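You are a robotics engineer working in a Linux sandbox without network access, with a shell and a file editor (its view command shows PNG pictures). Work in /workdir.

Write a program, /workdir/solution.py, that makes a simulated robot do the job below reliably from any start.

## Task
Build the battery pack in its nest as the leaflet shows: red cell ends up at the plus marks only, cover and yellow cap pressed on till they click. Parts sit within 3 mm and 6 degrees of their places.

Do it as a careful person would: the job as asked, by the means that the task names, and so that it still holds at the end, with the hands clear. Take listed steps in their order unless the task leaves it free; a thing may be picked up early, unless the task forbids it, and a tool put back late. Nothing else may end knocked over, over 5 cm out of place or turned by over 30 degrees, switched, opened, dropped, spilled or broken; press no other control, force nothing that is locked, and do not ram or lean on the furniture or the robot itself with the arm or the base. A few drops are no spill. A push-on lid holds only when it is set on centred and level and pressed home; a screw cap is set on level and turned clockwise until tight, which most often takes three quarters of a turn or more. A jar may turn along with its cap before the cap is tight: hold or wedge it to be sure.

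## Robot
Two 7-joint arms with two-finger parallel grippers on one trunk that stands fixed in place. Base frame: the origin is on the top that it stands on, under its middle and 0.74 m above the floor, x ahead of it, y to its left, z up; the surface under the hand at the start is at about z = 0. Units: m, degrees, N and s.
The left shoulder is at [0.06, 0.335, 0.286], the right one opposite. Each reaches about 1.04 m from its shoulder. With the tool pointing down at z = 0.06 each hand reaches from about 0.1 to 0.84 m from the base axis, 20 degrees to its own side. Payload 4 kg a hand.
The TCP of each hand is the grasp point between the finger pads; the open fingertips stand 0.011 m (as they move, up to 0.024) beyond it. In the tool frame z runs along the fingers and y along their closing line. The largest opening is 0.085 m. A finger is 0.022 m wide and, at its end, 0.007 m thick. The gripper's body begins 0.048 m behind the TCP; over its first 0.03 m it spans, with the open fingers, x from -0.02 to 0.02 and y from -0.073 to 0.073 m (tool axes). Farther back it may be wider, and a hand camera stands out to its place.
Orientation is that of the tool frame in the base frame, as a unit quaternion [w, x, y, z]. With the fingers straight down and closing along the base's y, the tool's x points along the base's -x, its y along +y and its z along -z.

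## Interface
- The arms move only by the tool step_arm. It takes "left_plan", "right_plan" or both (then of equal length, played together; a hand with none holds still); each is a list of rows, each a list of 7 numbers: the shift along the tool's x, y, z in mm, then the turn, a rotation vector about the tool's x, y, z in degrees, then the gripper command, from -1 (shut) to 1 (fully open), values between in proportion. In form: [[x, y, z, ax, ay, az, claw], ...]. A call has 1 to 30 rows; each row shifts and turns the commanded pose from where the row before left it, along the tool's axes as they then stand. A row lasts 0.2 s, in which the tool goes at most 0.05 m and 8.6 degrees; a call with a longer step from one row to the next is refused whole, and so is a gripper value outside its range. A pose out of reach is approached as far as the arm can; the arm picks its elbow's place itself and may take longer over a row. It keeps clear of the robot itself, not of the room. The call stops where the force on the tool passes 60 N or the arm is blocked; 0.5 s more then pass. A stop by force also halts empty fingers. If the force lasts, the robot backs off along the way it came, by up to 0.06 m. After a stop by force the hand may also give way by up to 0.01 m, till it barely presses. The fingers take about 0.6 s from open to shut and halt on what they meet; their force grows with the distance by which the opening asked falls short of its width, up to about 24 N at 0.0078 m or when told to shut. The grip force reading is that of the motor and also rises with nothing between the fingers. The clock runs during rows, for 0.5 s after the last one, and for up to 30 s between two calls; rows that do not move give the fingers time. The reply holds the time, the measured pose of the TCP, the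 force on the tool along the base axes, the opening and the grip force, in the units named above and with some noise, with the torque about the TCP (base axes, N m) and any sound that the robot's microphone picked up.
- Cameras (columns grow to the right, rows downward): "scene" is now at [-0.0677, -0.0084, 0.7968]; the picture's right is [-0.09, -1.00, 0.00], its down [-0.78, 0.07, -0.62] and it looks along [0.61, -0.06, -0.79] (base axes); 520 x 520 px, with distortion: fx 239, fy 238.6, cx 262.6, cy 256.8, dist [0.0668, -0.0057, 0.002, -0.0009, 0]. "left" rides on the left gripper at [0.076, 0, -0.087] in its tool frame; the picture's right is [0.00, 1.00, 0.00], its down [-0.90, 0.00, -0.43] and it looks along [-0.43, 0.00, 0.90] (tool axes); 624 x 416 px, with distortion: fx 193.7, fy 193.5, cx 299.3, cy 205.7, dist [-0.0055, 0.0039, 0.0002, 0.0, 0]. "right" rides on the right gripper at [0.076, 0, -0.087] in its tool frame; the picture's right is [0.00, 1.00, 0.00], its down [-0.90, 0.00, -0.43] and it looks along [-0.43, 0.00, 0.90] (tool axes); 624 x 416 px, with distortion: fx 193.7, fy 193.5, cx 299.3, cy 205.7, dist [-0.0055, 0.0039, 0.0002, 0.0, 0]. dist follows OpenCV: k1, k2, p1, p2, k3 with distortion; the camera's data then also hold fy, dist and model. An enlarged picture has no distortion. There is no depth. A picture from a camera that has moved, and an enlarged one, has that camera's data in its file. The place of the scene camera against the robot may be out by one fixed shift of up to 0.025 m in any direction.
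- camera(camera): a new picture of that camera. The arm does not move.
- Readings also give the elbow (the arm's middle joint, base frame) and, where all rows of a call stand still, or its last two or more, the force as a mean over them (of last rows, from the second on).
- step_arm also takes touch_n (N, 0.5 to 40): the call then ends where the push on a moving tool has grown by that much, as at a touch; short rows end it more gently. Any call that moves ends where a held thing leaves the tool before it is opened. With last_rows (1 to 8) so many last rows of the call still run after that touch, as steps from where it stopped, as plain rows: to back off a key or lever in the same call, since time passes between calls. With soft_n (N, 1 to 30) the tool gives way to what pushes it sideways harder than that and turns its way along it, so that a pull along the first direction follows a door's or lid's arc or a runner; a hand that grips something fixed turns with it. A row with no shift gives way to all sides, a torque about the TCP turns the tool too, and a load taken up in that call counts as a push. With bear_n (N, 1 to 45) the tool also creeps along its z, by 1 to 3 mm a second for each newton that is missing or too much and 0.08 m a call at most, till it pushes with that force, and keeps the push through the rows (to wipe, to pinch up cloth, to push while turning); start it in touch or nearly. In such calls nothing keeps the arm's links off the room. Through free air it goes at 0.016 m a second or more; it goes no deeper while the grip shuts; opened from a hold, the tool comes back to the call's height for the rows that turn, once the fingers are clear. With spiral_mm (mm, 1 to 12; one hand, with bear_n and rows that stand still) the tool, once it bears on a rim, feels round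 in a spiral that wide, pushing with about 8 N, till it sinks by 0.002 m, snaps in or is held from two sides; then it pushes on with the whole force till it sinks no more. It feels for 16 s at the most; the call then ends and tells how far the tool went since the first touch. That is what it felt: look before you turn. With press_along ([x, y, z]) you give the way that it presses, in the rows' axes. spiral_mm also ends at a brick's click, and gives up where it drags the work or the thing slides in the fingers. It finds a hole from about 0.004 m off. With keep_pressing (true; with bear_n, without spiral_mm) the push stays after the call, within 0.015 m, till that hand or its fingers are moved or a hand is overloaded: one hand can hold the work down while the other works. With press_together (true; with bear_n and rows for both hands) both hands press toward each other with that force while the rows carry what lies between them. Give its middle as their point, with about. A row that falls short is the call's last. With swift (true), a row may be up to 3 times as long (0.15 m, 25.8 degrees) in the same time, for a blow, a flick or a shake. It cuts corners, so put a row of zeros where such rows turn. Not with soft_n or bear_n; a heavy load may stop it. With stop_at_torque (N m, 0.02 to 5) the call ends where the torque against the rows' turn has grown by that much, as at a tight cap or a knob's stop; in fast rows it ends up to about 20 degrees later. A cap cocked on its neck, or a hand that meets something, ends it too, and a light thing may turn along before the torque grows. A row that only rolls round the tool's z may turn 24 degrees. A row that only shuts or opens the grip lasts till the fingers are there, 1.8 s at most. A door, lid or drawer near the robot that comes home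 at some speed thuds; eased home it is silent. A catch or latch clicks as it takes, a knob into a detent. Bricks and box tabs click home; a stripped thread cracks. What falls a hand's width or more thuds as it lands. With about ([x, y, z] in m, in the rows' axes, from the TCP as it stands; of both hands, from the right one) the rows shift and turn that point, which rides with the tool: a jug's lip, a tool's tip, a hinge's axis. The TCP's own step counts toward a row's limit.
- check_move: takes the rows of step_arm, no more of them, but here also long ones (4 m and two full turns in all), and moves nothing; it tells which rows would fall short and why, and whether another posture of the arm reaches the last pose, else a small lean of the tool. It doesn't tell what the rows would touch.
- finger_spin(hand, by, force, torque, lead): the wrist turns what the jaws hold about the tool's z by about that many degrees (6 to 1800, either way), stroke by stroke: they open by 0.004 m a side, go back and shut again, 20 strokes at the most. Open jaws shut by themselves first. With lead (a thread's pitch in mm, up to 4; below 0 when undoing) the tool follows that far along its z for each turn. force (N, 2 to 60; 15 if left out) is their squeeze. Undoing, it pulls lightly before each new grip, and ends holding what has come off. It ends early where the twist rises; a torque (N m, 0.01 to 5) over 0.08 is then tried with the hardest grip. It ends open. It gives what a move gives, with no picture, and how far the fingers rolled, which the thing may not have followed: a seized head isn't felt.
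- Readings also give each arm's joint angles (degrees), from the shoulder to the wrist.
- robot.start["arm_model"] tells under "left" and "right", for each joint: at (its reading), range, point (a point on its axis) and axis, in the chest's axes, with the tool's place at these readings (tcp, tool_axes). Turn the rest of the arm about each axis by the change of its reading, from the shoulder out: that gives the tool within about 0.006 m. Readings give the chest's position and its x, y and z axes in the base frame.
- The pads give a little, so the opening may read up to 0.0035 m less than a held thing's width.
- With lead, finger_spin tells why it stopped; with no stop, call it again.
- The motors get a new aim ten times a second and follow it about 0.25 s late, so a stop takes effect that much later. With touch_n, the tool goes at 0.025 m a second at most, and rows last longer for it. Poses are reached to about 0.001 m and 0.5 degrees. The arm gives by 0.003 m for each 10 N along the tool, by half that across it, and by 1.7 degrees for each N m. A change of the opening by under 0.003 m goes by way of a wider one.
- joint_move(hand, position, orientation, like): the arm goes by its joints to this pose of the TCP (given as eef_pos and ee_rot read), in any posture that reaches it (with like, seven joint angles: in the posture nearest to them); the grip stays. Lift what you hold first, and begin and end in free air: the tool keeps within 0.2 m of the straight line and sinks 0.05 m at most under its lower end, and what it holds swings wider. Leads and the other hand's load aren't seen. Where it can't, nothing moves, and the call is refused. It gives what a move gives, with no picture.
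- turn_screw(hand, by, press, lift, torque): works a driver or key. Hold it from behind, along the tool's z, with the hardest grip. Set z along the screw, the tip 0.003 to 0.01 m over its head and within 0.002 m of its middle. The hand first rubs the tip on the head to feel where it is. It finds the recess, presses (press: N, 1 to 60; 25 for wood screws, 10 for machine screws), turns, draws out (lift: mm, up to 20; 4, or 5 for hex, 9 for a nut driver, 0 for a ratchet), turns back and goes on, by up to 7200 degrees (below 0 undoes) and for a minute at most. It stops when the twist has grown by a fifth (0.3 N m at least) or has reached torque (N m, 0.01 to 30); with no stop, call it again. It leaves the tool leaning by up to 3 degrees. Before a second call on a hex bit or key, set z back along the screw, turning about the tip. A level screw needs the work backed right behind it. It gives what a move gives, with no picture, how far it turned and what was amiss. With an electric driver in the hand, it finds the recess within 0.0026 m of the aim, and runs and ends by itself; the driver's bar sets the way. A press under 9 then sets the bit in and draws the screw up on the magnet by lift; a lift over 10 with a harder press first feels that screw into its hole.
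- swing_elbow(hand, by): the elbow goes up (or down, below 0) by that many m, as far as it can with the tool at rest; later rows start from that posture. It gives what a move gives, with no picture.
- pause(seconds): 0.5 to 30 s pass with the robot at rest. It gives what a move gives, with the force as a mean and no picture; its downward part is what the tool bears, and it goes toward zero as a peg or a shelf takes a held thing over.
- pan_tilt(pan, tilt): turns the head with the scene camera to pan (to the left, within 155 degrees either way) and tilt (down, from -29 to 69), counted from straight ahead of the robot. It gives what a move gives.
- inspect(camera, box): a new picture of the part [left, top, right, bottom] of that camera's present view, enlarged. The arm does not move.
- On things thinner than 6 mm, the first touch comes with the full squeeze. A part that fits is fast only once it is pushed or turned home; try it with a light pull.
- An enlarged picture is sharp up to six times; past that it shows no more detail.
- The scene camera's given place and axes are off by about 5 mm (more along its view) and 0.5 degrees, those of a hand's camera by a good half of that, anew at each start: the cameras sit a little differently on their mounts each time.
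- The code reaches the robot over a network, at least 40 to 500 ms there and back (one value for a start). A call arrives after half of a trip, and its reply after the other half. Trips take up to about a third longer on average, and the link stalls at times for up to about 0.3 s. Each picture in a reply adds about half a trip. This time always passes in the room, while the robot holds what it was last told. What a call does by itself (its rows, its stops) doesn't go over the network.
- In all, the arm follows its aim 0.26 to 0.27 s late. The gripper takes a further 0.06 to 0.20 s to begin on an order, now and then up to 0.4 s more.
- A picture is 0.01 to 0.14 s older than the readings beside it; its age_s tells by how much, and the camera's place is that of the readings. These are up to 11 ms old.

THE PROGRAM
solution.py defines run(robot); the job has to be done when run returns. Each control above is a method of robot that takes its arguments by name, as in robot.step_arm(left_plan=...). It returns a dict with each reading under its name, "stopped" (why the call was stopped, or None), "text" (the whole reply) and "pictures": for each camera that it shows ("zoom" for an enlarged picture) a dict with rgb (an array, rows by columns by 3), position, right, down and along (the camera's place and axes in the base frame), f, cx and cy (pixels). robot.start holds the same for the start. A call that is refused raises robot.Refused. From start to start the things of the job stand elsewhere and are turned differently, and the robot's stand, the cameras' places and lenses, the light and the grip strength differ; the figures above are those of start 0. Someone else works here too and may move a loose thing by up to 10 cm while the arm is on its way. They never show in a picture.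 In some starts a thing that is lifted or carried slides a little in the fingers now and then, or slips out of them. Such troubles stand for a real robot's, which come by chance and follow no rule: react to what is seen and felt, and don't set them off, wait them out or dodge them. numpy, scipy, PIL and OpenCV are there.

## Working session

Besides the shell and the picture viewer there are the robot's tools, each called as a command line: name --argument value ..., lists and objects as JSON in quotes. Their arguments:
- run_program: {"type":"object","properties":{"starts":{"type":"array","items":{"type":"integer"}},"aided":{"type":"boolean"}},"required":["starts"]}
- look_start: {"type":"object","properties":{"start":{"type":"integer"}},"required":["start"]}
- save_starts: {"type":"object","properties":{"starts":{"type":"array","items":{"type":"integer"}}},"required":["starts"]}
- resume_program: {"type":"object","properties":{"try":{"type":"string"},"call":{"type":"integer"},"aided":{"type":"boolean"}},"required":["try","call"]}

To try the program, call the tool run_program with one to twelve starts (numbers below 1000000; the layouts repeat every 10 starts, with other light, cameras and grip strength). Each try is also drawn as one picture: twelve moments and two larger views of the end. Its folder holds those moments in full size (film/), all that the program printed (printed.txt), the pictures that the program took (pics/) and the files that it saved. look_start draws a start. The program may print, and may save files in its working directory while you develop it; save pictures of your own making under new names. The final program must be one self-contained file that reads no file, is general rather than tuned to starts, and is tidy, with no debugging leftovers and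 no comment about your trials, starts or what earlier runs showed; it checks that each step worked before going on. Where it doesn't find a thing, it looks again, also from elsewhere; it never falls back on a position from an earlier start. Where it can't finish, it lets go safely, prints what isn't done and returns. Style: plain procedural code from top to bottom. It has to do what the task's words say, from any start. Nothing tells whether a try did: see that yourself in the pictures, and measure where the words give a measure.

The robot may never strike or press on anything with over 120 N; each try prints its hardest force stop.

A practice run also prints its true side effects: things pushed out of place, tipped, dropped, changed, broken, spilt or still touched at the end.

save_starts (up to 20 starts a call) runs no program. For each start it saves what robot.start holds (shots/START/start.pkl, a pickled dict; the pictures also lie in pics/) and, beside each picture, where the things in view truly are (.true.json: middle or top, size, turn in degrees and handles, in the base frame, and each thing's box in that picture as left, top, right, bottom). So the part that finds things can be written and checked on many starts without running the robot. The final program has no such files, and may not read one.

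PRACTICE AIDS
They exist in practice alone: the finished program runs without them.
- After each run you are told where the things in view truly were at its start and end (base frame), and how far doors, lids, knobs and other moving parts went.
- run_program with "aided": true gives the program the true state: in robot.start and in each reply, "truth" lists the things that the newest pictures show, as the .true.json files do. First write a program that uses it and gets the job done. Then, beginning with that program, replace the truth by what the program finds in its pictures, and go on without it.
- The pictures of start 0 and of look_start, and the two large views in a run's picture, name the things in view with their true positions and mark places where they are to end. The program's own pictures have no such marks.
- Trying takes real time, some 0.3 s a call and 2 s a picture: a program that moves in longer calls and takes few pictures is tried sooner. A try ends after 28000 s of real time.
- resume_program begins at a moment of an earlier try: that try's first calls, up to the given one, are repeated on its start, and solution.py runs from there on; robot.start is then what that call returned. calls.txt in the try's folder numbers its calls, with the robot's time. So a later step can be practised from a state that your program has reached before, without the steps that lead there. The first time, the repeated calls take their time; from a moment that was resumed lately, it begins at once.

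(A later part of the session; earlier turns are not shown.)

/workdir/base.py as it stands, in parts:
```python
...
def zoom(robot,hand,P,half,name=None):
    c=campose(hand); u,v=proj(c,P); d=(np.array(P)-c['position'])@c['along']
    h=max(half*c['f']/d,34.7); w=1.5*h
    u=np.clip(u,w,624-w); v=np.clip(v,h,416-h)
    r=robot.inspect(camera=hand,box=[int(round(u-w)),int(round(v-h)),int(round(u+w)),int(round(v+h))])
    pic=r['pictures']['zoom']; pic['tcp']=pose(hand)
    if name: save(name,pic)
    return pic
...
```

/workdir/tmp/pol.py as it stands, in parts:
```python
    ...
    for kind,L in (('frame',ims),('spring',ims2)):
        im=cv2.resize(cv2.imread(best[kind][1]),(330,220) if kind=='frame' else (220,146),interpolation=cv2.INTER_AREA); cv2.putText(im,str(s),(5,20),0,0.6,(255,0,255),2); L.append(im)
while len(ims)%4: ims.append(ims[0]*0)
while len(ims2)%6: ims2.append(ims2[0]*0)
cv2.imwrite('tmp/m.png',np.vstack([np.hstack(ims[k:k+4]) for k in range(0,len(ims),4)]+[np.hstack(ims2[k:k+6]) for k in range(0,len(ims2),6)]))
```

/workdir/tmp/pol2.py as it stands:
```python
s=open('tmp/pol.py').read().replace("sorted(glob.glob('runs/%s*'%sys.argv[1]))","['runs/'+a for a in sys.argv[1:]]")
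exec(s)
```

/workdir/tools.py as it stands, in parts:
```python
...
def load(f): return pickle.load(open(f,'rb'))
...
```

```bash
cd /workdir && python - <<'E'
s=open('tmp/pol.py').read()
s=s.replace("        im=cv2.resize(cv2.imread(best[kind][1]),","        print(s,kind,best[kind])\n        im=cv2.resize(cv2.imread(best[kind][1]) if len(best[kind])>1 else np.zeros((9,9,3),np.uint8),")
s=s.replace("'tmp/m.png'","'tmp/m3.png'")
open('tmp/pol.py','w').write(s)
E
python tmp/pol.py 035; sed -n 1420,1683p solution.py
```

```text
100 frame (np.float64(0.2596899224806202), 'runs/035_start100/pics/241_zoom.png')
100 spring (np.float64(0.36502630021315374), 'runs/035_start100/pics/330_zoom.png')
101 frame (np.float64(0.32044198895027626), 'runs/035_start101/pics/339_zoom.png')
101 spring (np.float64(0.21264673615042554), 'runs/035_start101/pics/448_zoom.png')
102 frame (np.float64(0.13189448441247004), 'runs/035_start102/pics/377_zoom.png')
102 spring (np.float64(0.44788360921895626), 'runs/035_start102/pics/341_zoom.png')
103 frame (np.float64(0.21637426900584794), 'runs/035_start103/pics/241_zoom.png')
103 spring (np.float64(0.4333610124379523), 'runs/035_start103/pics/328_zoom.png')
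104 frame (0,)
104 spring (np.float64(0.47188664421165394), 'runs/035_start104/pics/370_zoom.png')
105 frame (np.float64(0.6723484848484849), 'runs/035_start105/pics/325_zoom.png')
105 spring (np.float64(0.15475143479205758), 'runs/035_start105/pics/462_zoom.png')
106 frame (np.float64(0.20316027088036118), 'runs/035_start106/pics/233_zoom.png')
106 spring (np.float64(0.298549266168657), 'runs/035_start106/pics/326_zoom.png')
95 frame (np.float64(0.29558541266794625), 'runs/035_start95/pics/244_zoom.png')
95 spring (np.float64(0.45179063483240556), 'runs/035_start95/pics/337_zoom.png')
96 frame (np.float64(0.6597353497164461), 'runs/035_start96/pics/255_zoom.png')
96 spring (np.float64(0.005023894385110923), 'runs/035_start96/pics/350_zoom.png')
97 frame (np.float64(0.4714828897338403), 'runs/035_start97/pics/290_zoom.png')
97 spring (np.float64(0.4520943248674686), 'runs/035_start97/pics/418_zoom.png')
98 frame (np.float64(0.10684931506849316), 'runs/035_start98/pics/242_zoom.png')
98 spring (np.float64(0.40289108458784956), 'runs/035_start98/pics/338_zoom.png')
99 frame (np.float64(0.24423076923076922), 'runs/035_start99/pics/272_zoom.png')
99 spring (np.float64(0.14386359755817096), 'runs/035_start99/pics/361_zoom.png')
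            if holding(plan) and foot() < max(deepest, end[0][2]) + 1.6:
                return
        if not holding(plan):
            raise Trouble('the %s has left the fingers' % name)
        rise(robot, hand, max(rim + 10 - foot(), 5))
    raise Trouble('the %s does not go in' % name)


def clicked():
    heard = [word for word in ' '.join(sounds).replace(',', ' ').split() if word in ('snap', 'pop')]
    return heard[-1:] == ['snap']


def press(robot, hand, limit):
    """Push on in small steps until something clicks, or with this force at the most."""
    p, R = aim[hand]
    for depth in np.arange(1.2, 18, 1.2):
        if clicked() or force(hand)[2] > limit or move(robot, hand, [(p - depth * UP, R)], rest=3):
            break
    move(robot, hand, [(tcp(hand)[0], R)])


def let_go(robot, plan, height):
    """Open the fingers a little and take them straight up."""
    hand = plan['hand']
    plan.pop('holds', None)
    if jaws[hand] == 0:
        set_jaws(robot, hand, min(max(plan['width'], opening(hand)) + 6, 85))
    rise(robot, hand, height + below_tcp(aim[hand][1], opening(hand)) - aim[hand][0][2])


def press_home(robot, hand, spot):
    """Press on this spot with the tips of the shut fingers till it clicks."""
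    R = upright(heading(hand, aim[hand])[0])
    travel(robot, hand, spot + (tip_length(0) + 18) * UP, R, 0, 0)
    move(robot, hand, [(spot + (tip_length(0) - 2) * UP, R)], step=2, touch_n=3)
    press(robot, hand, 27)
    rise(robot, hand, 30)
    set_jaws(robot, hand, 60)


def is_at(kind, pose, goal):
    """Whether the pose is the goal, as nearly as the pictures can tell."""
    spin = wrap(yaw_of(pose[1]) - yaw_of(goal[1]), MODELS[kind]['period']) if MODELS[kind]['period'] else 0
    return np.hypot(*(pose[0] - goal[0])[:2]) < 2.6 and abs(pose[0] - goal[0])[2] < 4 and abs(spin) < 4 and tilt_of(pose[1]) < 4


def sits_at(robot, name, goal):
    """Whether the thing is at its goal, as seen from four sides. Notes where it seems to be."""
    where[name], share = measure(robot, name, goal)
    return share > 0.6 * GOOD_FIT.get(kinds[name], 0.6) and is_at(kinds[name], where[name], goal)


def check_place(robot, hand, name, goal):
    """See that the thing sits at its goal; if one picture leaves a doubt, take more."""
    kind = kinds[name]
    pose, share = fit([look(robot, hand, surround(kind, goal, 10))], kind, goal, (3, 3, 0, 0, 0, 3))
    if not (share > GOOD_FIT.get(kind, 0.6) and is_at(kind, pose, goal) or sits_at(robot, name, goal)):
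        raise Trouble('the %s does not sit right' % name)


def check_again(robot, name):
    """See whether a thing in the pack has been knocked out of place. If so, what lay under it is in doubt too."""
    doubted.remove(name)
    goal = where[name] = built.pop(name)
    if sits_at(robot, name, goal):
        built[name] = goal
        del where[name]
    else:
        print('%s: knocked out of place' % name)
        doubted.update(RESTS_ON.get(name, ()))
        find_again(robot, name, [where[name]])


def on_pack(name):
    """Whether the thing lies on the pack or leans against it."""
    return gap(bulk(kinds[name]), joined(inverse(bench['nest']), where[name]), faces(box(113, 56, 70, 104))[None]) < 20


def set_down(robot, name, plan, end, push):
    """Lower the held thing from above this pose till it bears on the table, and note how it will come to rest."""
    hand, (p, R) = plan['hand'], joined(end, inverse(plan['held']))
    deepest = max(p[2] - 25, below_tcp(R, plan['holds']) + 1)
    move(robot, hand, [(np.r_[p[:2], z], R) for z in (aim[hand][0][2], deepest)], step=3, touch_n=push)
    where[name] = end if tilt_of(end[1]) > TIPS_BACK else level(*end[0][:2], 0, yaw_of(end[1]))


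def put_aside(robot, name, plan):
    """Set the thing down on the bare table if it is still held, the way up that it was."""
    up = AXES[(AXES @ joined(tcp(plan['hand']), plan['held'])[1][2]).argmax()]
    end, _ = spare_place(name, plan, RESTS[(RESTS[:, 2] @ up).argmax()])
    carry(robot, name, plan, end, max(MODELS[kinds[name]]['size']) / 2)
    set_down(robot, name, plan, end, 8)


def recover(robot, name, plan):
    """Free the hand after a step that did not work, and take it up. A thing that has slipped out is under the place where it did."""
    try:
        if holding(plan):
            put_aside(robot, name, plan)
    except (Trouble, robot.Refused):
        if holding(plan):
            set_down(robot, name, plan, joined(tcp(plan['hand']), plan['held']), 4)
    plan['slipped'] = 'holds' in plan and not holding(plan)
    if plan['slipped']:
        where[name], walls = joined(tcp(plan['hand']), plan['held']), walls_around(name, 0)
        while gap(bulk(kinds[name]), where[name], walls) > 1:
            where[name][0][2] -= 1
    let_go(robot, plan, sky() + 10)


def set_aright(robot, name, plan):
    """Set the toppled thing that is held down on another side."""
    carry(robot, name, plan, plan['end'])
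    check_hold(robot, name, plan)
    set_down(robot, name, plan, plan['end'], 3)


def fit_in(robot, name, x, y, seat, rim, push, fingers_above=0):
    """Take the thing and set it in the pack with its foot at (x, y, seat) in the nest's axes. After a mishap it is kept
    off the pack till what it rests on has been checked; if that is out of place, the thing is left for later."""
    kind, beneath, failed, misses = kinds[name], RESTS_ON.get(name, ()), [], 0
    goal = joined(bench['nest'], level(x, y, seat, 0))
    top = max(surround(kinds[other], pose)[:, 2].max() for other, pose in {**built, name: goal}.items())
    for _ in range(16):
        plan = {}
        try:
            if failed:
                find_again(robot, name, [where[name]])
            if failed and failed[-1]['slipped'] and is_at(kind, where[name], goal):
                plan.update(failed[-1], hand=nearer_hand(where[name][0][1]), end=goal)
            else:
                for other in beneath:
                    if other in doubted and not on_pack(name):
                        check_again(robot, other)
                if any(other not in built for other in beneath):
                    return
                approach(robot, name, goal, failed, plan)
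                grasp(robot, name, plan)
                if plan['rest'] is not None or doubted.intersection(beneath):
                    (put_aside if plan['rest'] is None else set_aright)(robot, name, plan)
                    let_go(robot, plan, sky() + 10)
                    continue
                del sounds[:]
                insert(robot, name, plan, plan['end'], rim, push, fingers_above)
                where[name] = goal
                if kind in PRESS_AT:
                    press(robot, plan['hand'], 14)
                let_go(robot, plan, top + 26)
            if kind in PRESS_AT and not clicked():
                press_home(robot, plan['hand'], placed(np.array(PRESS_AT[kind]), goal))
                if not clicked():
                    raise Trouble('the %s does not click' % name)
            check_place(robot, plan['hand'], name, plan['end'])
            built[name] = goal
            del where[name]
            return
        except (Trouble, robot.Refused) as trouble:
            print('%s: %s' % (name, trouble))
            misses += not plan
            if plan:
                failed.append(plan)
                recover(robot, name, plan)
            if 'held' in plan:
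                doubted.update(beneath)
            if misses > 1 or now['clock'] > PATIENCE:
                break
    raise Trouble('the %s could not be set in' % name)


# ---------------------------------------------------------------- the job

# The leaflet's steps: the kind of part, the place of its foot in the nest's axes, the height at which it can first
# meet something, the push (N) that it may take on the way in and, between other cells, how low the fingers may go.
STEPS = [('shell', 0, 0, 8, 19, 8),
         *[('plus cell', x, y, 11, 32.5, 6) for x in COLUMNS[::2] for y in (12.5, -12.5)],
         *[('minus cell', x, y, 11, 32.5, 6, 78) for x in COLUMNS[1::2] for y in (12.5, -12.5)],
         ('frame', 0, 0, 66, 77, 6),
         ('narrow plate', TABS[0], 0, 77.2, 82.5, 4),
         *[('wide plate', x, 0, 77.2, 82.5, 4) for x in TABS[1:]],
         ('board', 0, 0, 81.6, 94, 4),
         ('spring', 43, 0, 83, 92, 3),
         ('button', 43, 0, 87, 96, 3),
         ('cover', 0, 0, 28.5, 106, 4),
         ('cap', -26, 0, 99, 106, 4)]


def nearest(kind):
    names = [name for name in where if kinds[name] == kind]
    if not names:
        raise Trouble('no %s is left' % kind)
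    return min(names, key=lambda name: np.linalg.norm(where[name][0] - bench['nest'][0]))


def pick_out(robot, views, name, floor):
    """The pose of a thing that stands on this floor, from wide pictures; more are taken if these do not show it."""
    for again in (False, True):
        if again:
            views += survey(robot, True)
        pose, sure = max((locate(view, kinds[name], floor, np.array([420, view['eye'][1]]), 300, others_like(name))
                          for view in views), key=lambda find: find[1])
        if sure > 0.2 - 0.1 * again:
            return pose
    raise Trouble('the %s is not to be found' % name)


def take_stock(robot):
    """Find the nest and all parts."""
    views = survey(robot)
    kinds['nest'] = 'nest'
    bench['nest'] = pick_out(robot, views, 'nest', 0)
    bench['nest'] = calibrate(robot, bench['nest'])
    views = [mounted(view, mount[view['hand']]) for view in views]
    first_views.extend(views)
    for name in ('rack', 'cover', 'shell', 'frame', 'cap', 'board', 'wide plate', 'other wide plate', 'narrow plate', 'button'):
        kinds[name] = name.replace('other ', '')
        where[name] = pick_out(robot, views, name, TRAY_FLOOR if name.endswith(('plate', 'button')) else 0)
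    row = [where[name][0] for name in ('wide plate', 'other wide plate')]
    gap_in_row = (where['button'][0] + min(row, key=lambda place: np.linalg.norm(place - where['button'][0]))) / 2
    where['spring'], kinds['spring'] = level(*gap_in_row, 0), 'spring'
    rack, first, last = where.pop('rack'), where['narrow plate'][0], where['button'][0]
    tray = level(*(first + last)[:2] / 2, 0, np.degrees(np.arctan2(*(last - first)[1::-1])))
    tray, _ = fit(views, 'tray', sweep(views, 'tray', tray, (10, 8, 0, 0, 0, 3)), (3, 3, 0, 0, 0, 1))
    bench['fixed'] = [placed(piece, pose) for pose, pieces in ((bench['nest'], NEST_PIECES), (rack, RACK_PIECES), (tray, TRAY_PIECES))
                      for piece in pieces]
    view = min(views, key=lambda view: abs(view['eye'][1] - rack[0][1]))
    for k, (x, y) in enumerate(RACK_HOLES):
        name, pose = 'cell %d' % (k + 1), joined(rack, level(x, y, 6, 0))
        redness = sample(colour(view, 'reddish'), project(view, placed(disc(11, 65, 65), pose)), 0).mean()
        where[name], kinds[name] = pose, 'plus cell' if redness > 0.4 else 'minus cell'
    map_table(views)


def build(robot):
    """Do the first step that is not done, over and over."""
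    take_stock(robot)
    names = [None] * len(STEPS)
    for _ in range(2 * len(STEPS)):
        step = next((step for step, name in enumerate(names) if name not in built), None)
        if step is None:
            return
        kind, *seat = STEPS[step]
        names[step] = names[step] or nearest(kind)
        fit_in(robot, names[step], *seat)
    raise Trouble('the parts do not stay in the pack')


def run(robot):
    note(robot.start)
    bench['nest'] = ORIGIN
    for hand in HANDS:
        picture, (p, R) = robot.start['pictures'][hand], tcp(hand)
        axes = np.array([picture[k] for k in ('right', 'down', 'along')]).T
        lens[hand] = dict(place=(np.array(picture['position']) * 1000 - p) @ axes, axes=R.T @ axes, f=picture['f'],
                          centre=np.array([picture['cx'], picture['cy']]), size=np.array(picture['rgb'].shape[1::-1]))
        aim[hand], mount[hand], jaws[hand] = (p, R), np.zeros(6), 85
    try:
        for hand in HANDS:
            go_home(robot, hand)
        build(robot)
    except (Trouble, robot.Refused) as trouble:
        print('Not finished: %s. Still to be set in: %s.' % (trouble, ', '.join(step[0] for step in STEPS[len(built):])))
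    for hand in HANDS:
        move(robot, hand, [(np.r_[aim[hand][0][:2], max(aim[hand][0][2], 260)], aim[hand][1])], width=85)
```

View /workdir/tmp/m3.png

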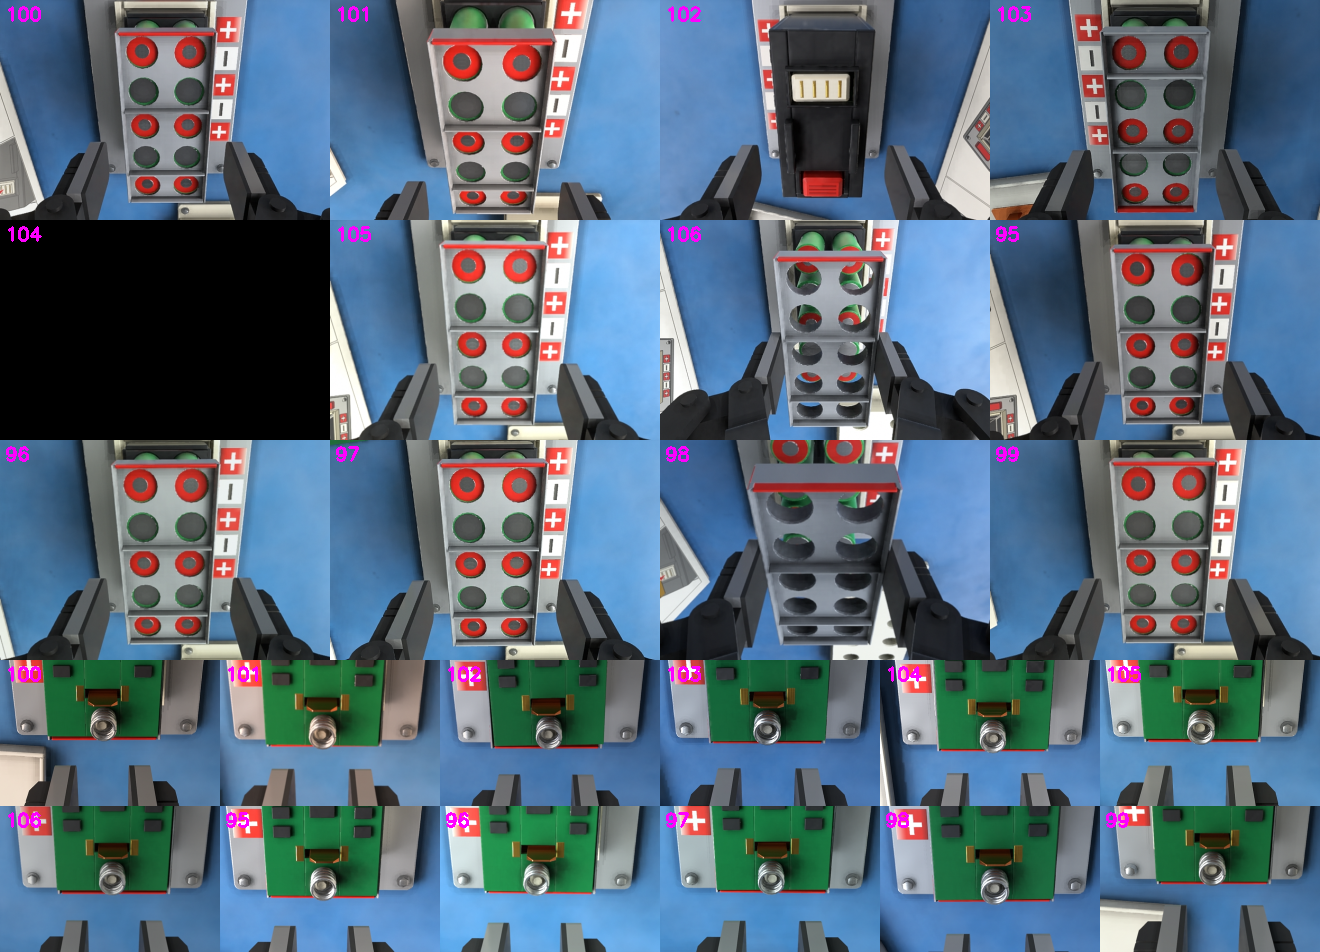

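```bash
cd /workdir && python - <<'E'
import glob,json,cv2,numpy as np
rows=[]
for s in (98,102,104,106):
    d='runs/035_start%d'%s; y={5:50,6:50,7:50,9:-150}.get(s%10,-50)
    fs=sorted(glob.glob(d+'/pics/*zoom.png'),key=lambda f:int(f.split('/')[-1].split('_')[0]))
    hit=[]
    for f in fs:
        n=int(f.split('/')[-1].split('_')[0]); j=json.load(open(f[:-3]+'json'))
        e=np.array(j['position'])*1000; a=np.array(j['along']); p=e+a*(76-e[2])/a[2]
        if 225<n<300 and np.hypot(p[0]-425,p[1]-y)<60: hit.append((n,f))
    print(s,[n for n,_ in hit])
    lo={98:242,102:240,104:255,106:233}[s]
    ims=[]
    for n,f in [h for h in hit if h[0]>=lo][:5]:
        im=cv2.resize(cv2.imread(f),(330,220),interpolation=cv2.INTER_AREA); cv2.putText(im,'%d:%d'%(s,n),(5,20),0,0.6,(255,0,255),2); ims.append(im)
    while len(ims)<5: ims.append(np.zeros((220,330,3),np.uint8))
    rows.append(np.hstack(ims))
cv2.imwrite('tmp/m4.png',np.vstack(rows))
E
```

```text
98 [231, 242, 250, 264, 273, 282, 288, 298]
102 [230, 241, 250, 263, 271, 281, 287, 297]
104 [230, 256, 265, 274, 283, 296]
106 [233, 242, 255, 260, 270, 278, 288, 293]
```

View /workdir/tmp/m4.png

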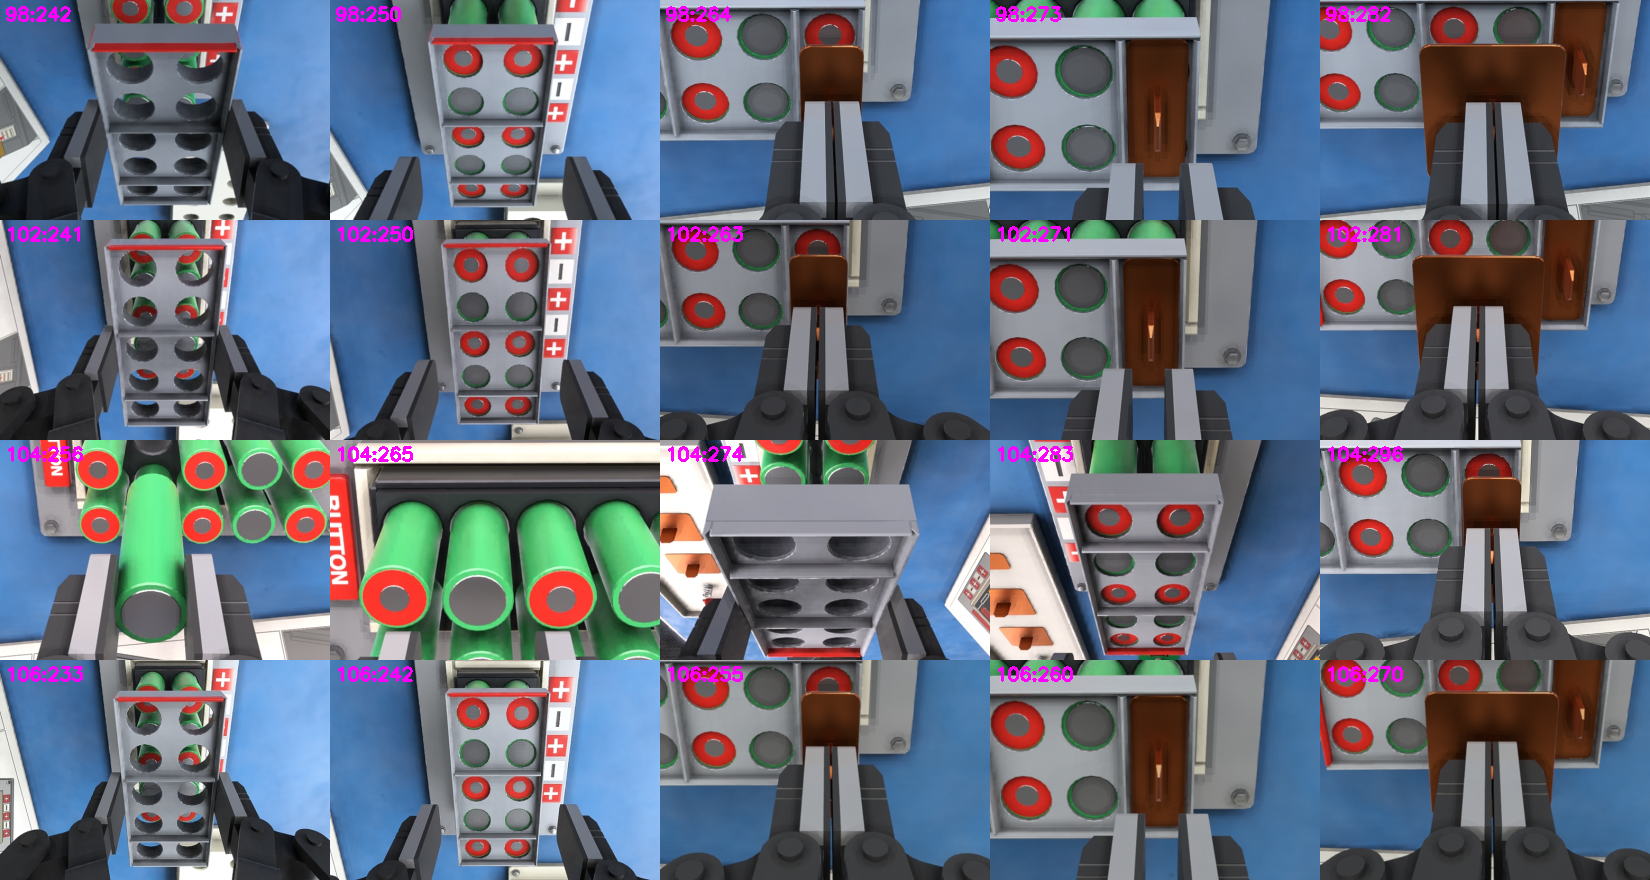

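```bash
cd /workdir && cmp solution.py runs/035_start95/solution.py && echo same; grep -n -E "open\(|imwrite|imread|pickle|truth|np\.save|np\.load|sleep|TODO|debug|start [0-9]|trial|earlier run" solution.py; grep -n "^import\|^from\|print(" solution.py; grep -n -B14 "could not be lifted" solution.py; cat tmp/sheet.py; python - <<'E'
import cv2,numpy as np
ims=[]
for s in (97,99,101,104,105):
    im=cv2.imread('runs/035_start%d/film.png'%s); print(im.shape)
    im=im[:600].copy(); cv2.putText(im,str(s),(5,40),0,1,(255,0,255),2); ims.append(im)
cv2.imwrite('tmp/m5.png',np.vstack(ims[:3])); cv2.imwrite('tmp/m6.png',np.vstack(ims[3:]))
E
```

```text
same
2:from contextlib import suppress
3:from itertools import chain, product
5:import cv2
6:import numpy as np
7:from scipy import ndimage
8:from scipy.optimize import least_squares
9:from scipy.spatial import ConvexHull
10:from scipy.spatial.transform import Rotation
1489:        print('%s: knocked out of place' % name)
1578:            print('%s: %s' % (name, trouble))
1681:        print('Not finished: %s. Still to be set in: %s.' % (trouble, ', '.join(step[0] for step in STEPS[len(built):])))
1362-    found, share = slide(look(robot, plan['hand'], surround(kind, pose, 10)), kind, pose, plan['holds'], plan['learnt'])
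1363-    if share < 0.3:
1364-        raise Trouble('the %s hangs askew in the fingers' % name)
1365-    slid = apart(kind, found, pose) > 1.3
1366-    if slid:
1367-        plan['held'] = joined(inverse(tool), found)
1368-    return slid
1369-
1370-
1371-def carry(robot, name, plan, end, more=0):
1372-    """Lift the held thing and take it over the end pose, no higher than it takes to clear all even if it slides."""
1373-    hand, (p, R) = plan['hand'], joined(end, inverse(plan['held']))
1374-    make_room(robot, hand, p[1])
1375-    if rise(robot, hand, 24) or not holding(plan):
1376:        raise Trouble('the %s could not be lifted' % name)
import sys,glob,cv2,numpy as np
rows=[]
for a in sys.argv[1:]:
    d,i,j=a.split(':'); F=sorted(glob.glob('runs/'+d+'/pics/*zoom.png'),key=lambda f:int(f.split('/')[-1].split('_')[0]))[int(i):int(j)]
    ims=[cv2.resize(cv2.imread(f),(228,152),interpolation=cv2.INTER_AREA) for f in F]
    for im,f in zip(ims,F): cv2.putText(im,d[-2:]+'/'+f.split('/')[-1][:-9],(5,16),0,0.5,(255,0,255),2)
    while len(ims)%6: ims.append(ims[0]*0)
    rows+=[np.hstack(ims[k:k+6]) for k in range(0,len(ims),6)]
cv2.imwrite('tmp/m.png',np.vstack(rows))
(1000, 1280, 3)
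(1000, 1280, 3)
(1000, 1280, 3)
(1000, 1280, 3)
(1000, 1280, 3)
```

```bash
cd /workdir && python - <<'E'
import glob,cv2,numpy as np
for s in (97,99,101,104,105):
    F=sorted(glob.glob('runs/035_start%d/pics/*zoom.png'%s),key=lambda f:int(f.split('/')[-1].split('_')[0]))
    ims=[cv2.resize(cv2.imread(f),(132,88),interpolation=cv2.INTER_AREA) for f in F]
    for im,f in zip(ims,F): cv2.putText(im,f.split('/')[-1][:-9],(2,12),0,0.4,(255,0,255),1)
    print(s,len(ims))
    while len(ims)%12: ims.append(ims[0]*0)
    cv2.imwrite('tmp/s%d.png'%s,np.vstack([np.hstack(ims[k:k+12]) for k in range(0,len(ims),12)]))
E
```

```text
97 114
99 94
101 120
104 95
105 119
```

View /workdir/tmp/s97.png

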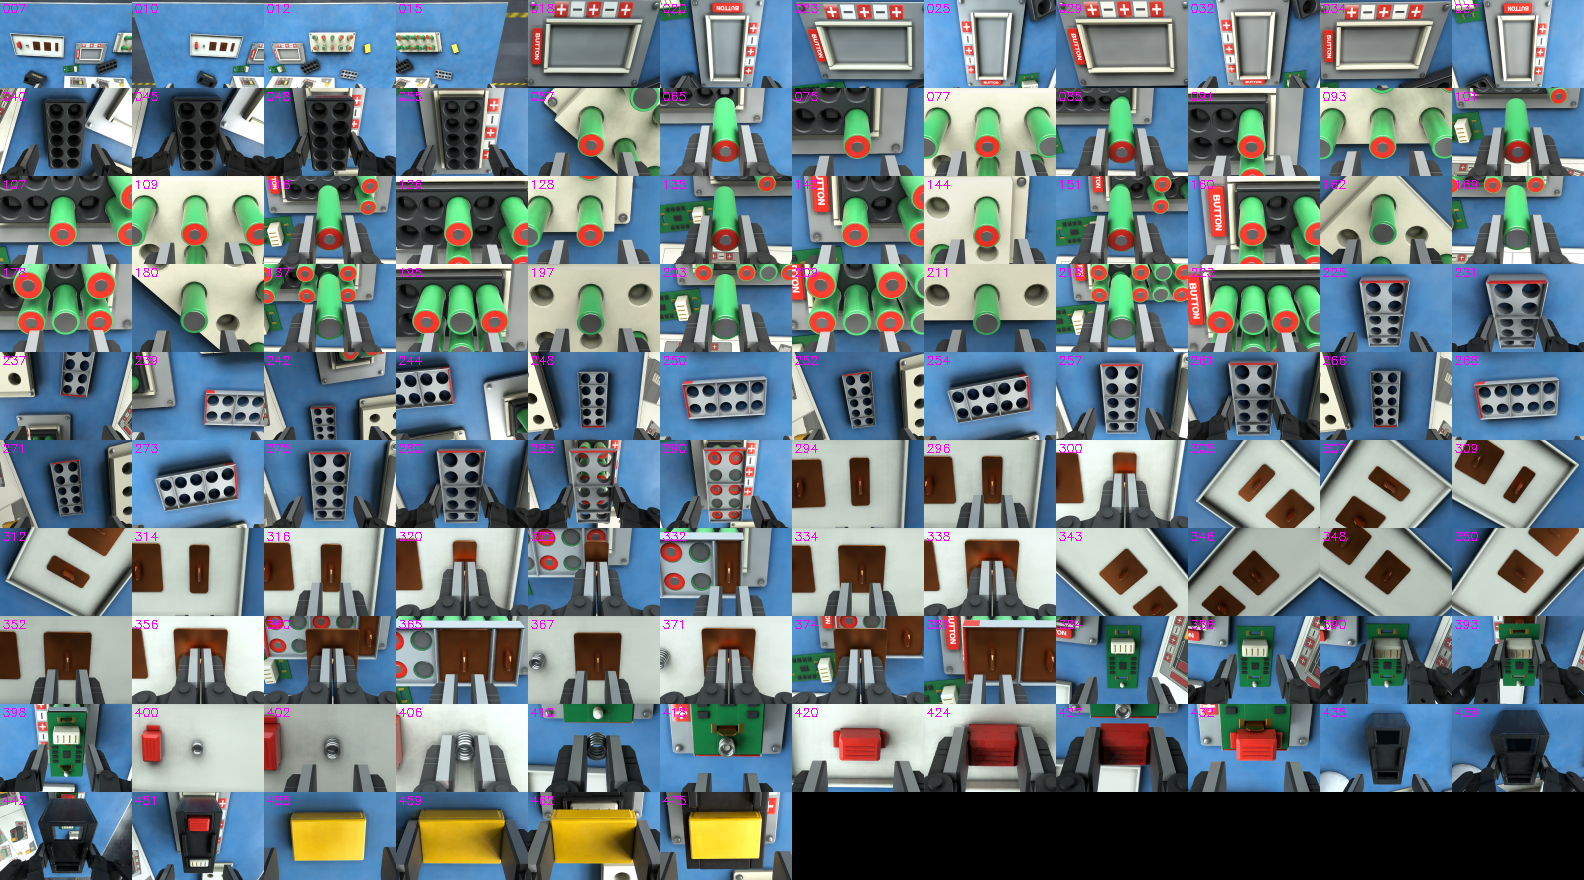

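View /workdir/tmp/s101.png

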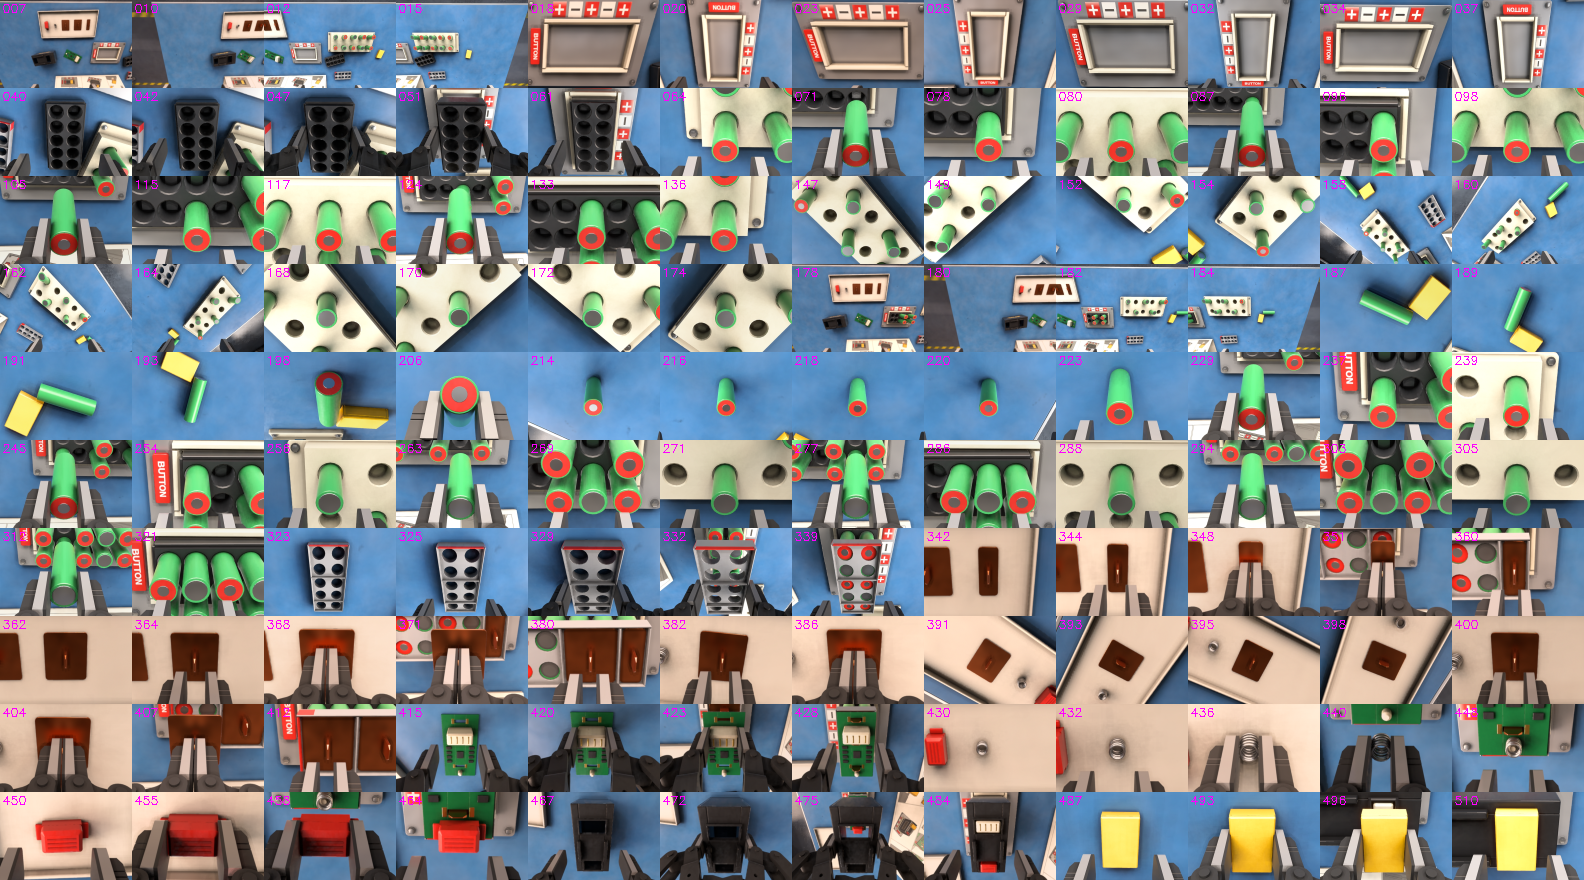

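View /workdir/tmp/s105.png

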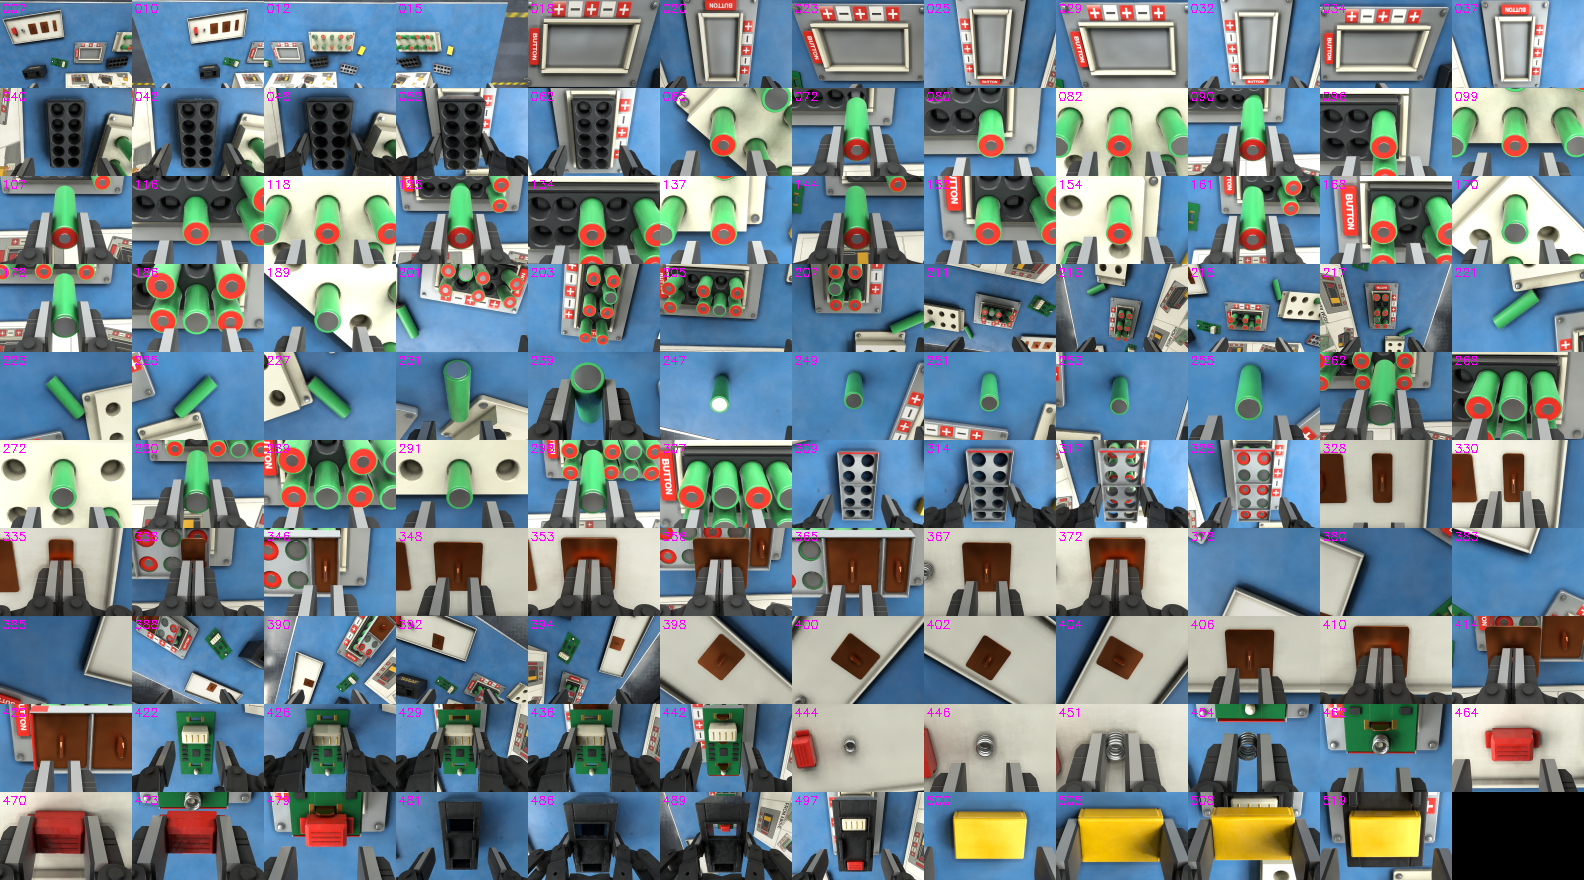

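View /workdir/tmp/s104.png

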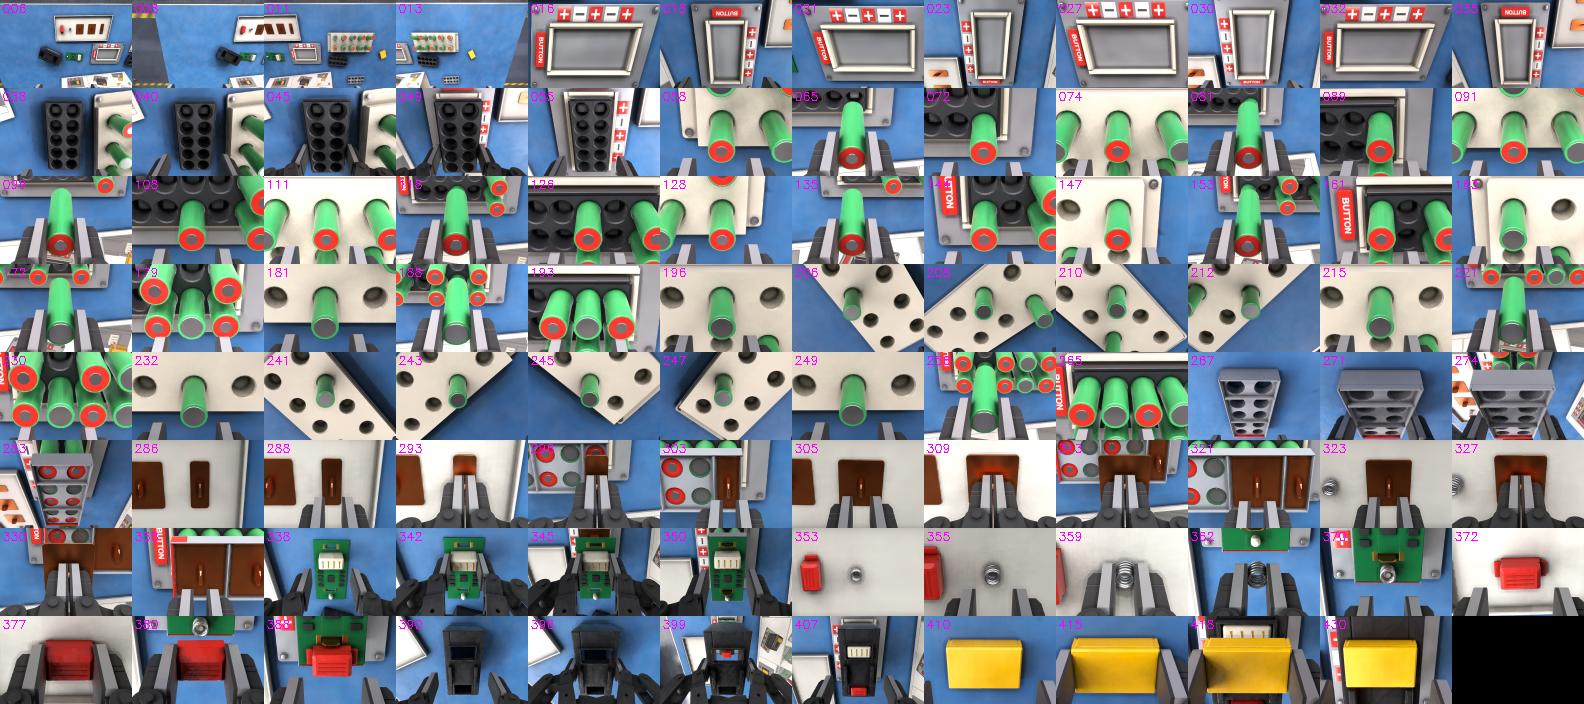

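View /workdir/tmp/s99.png

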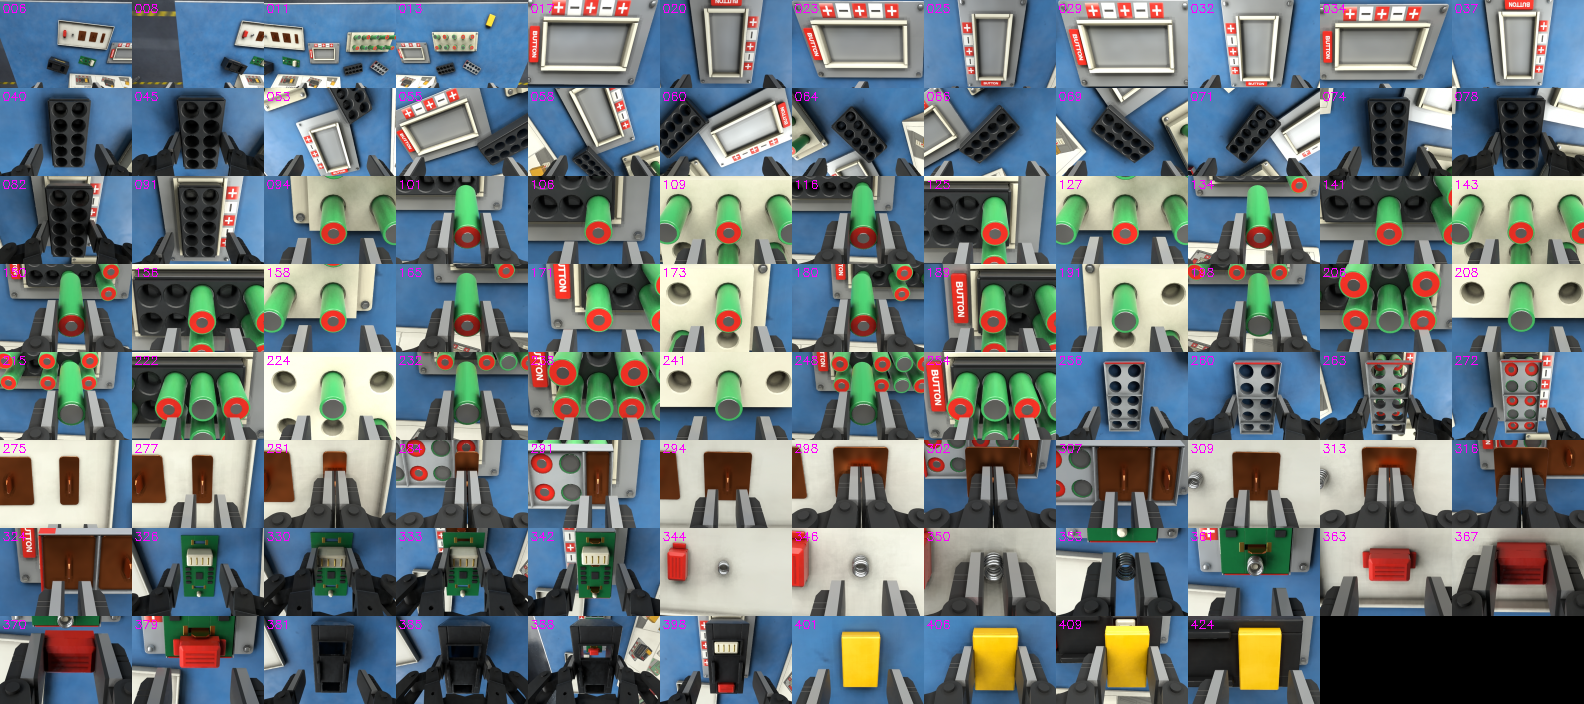

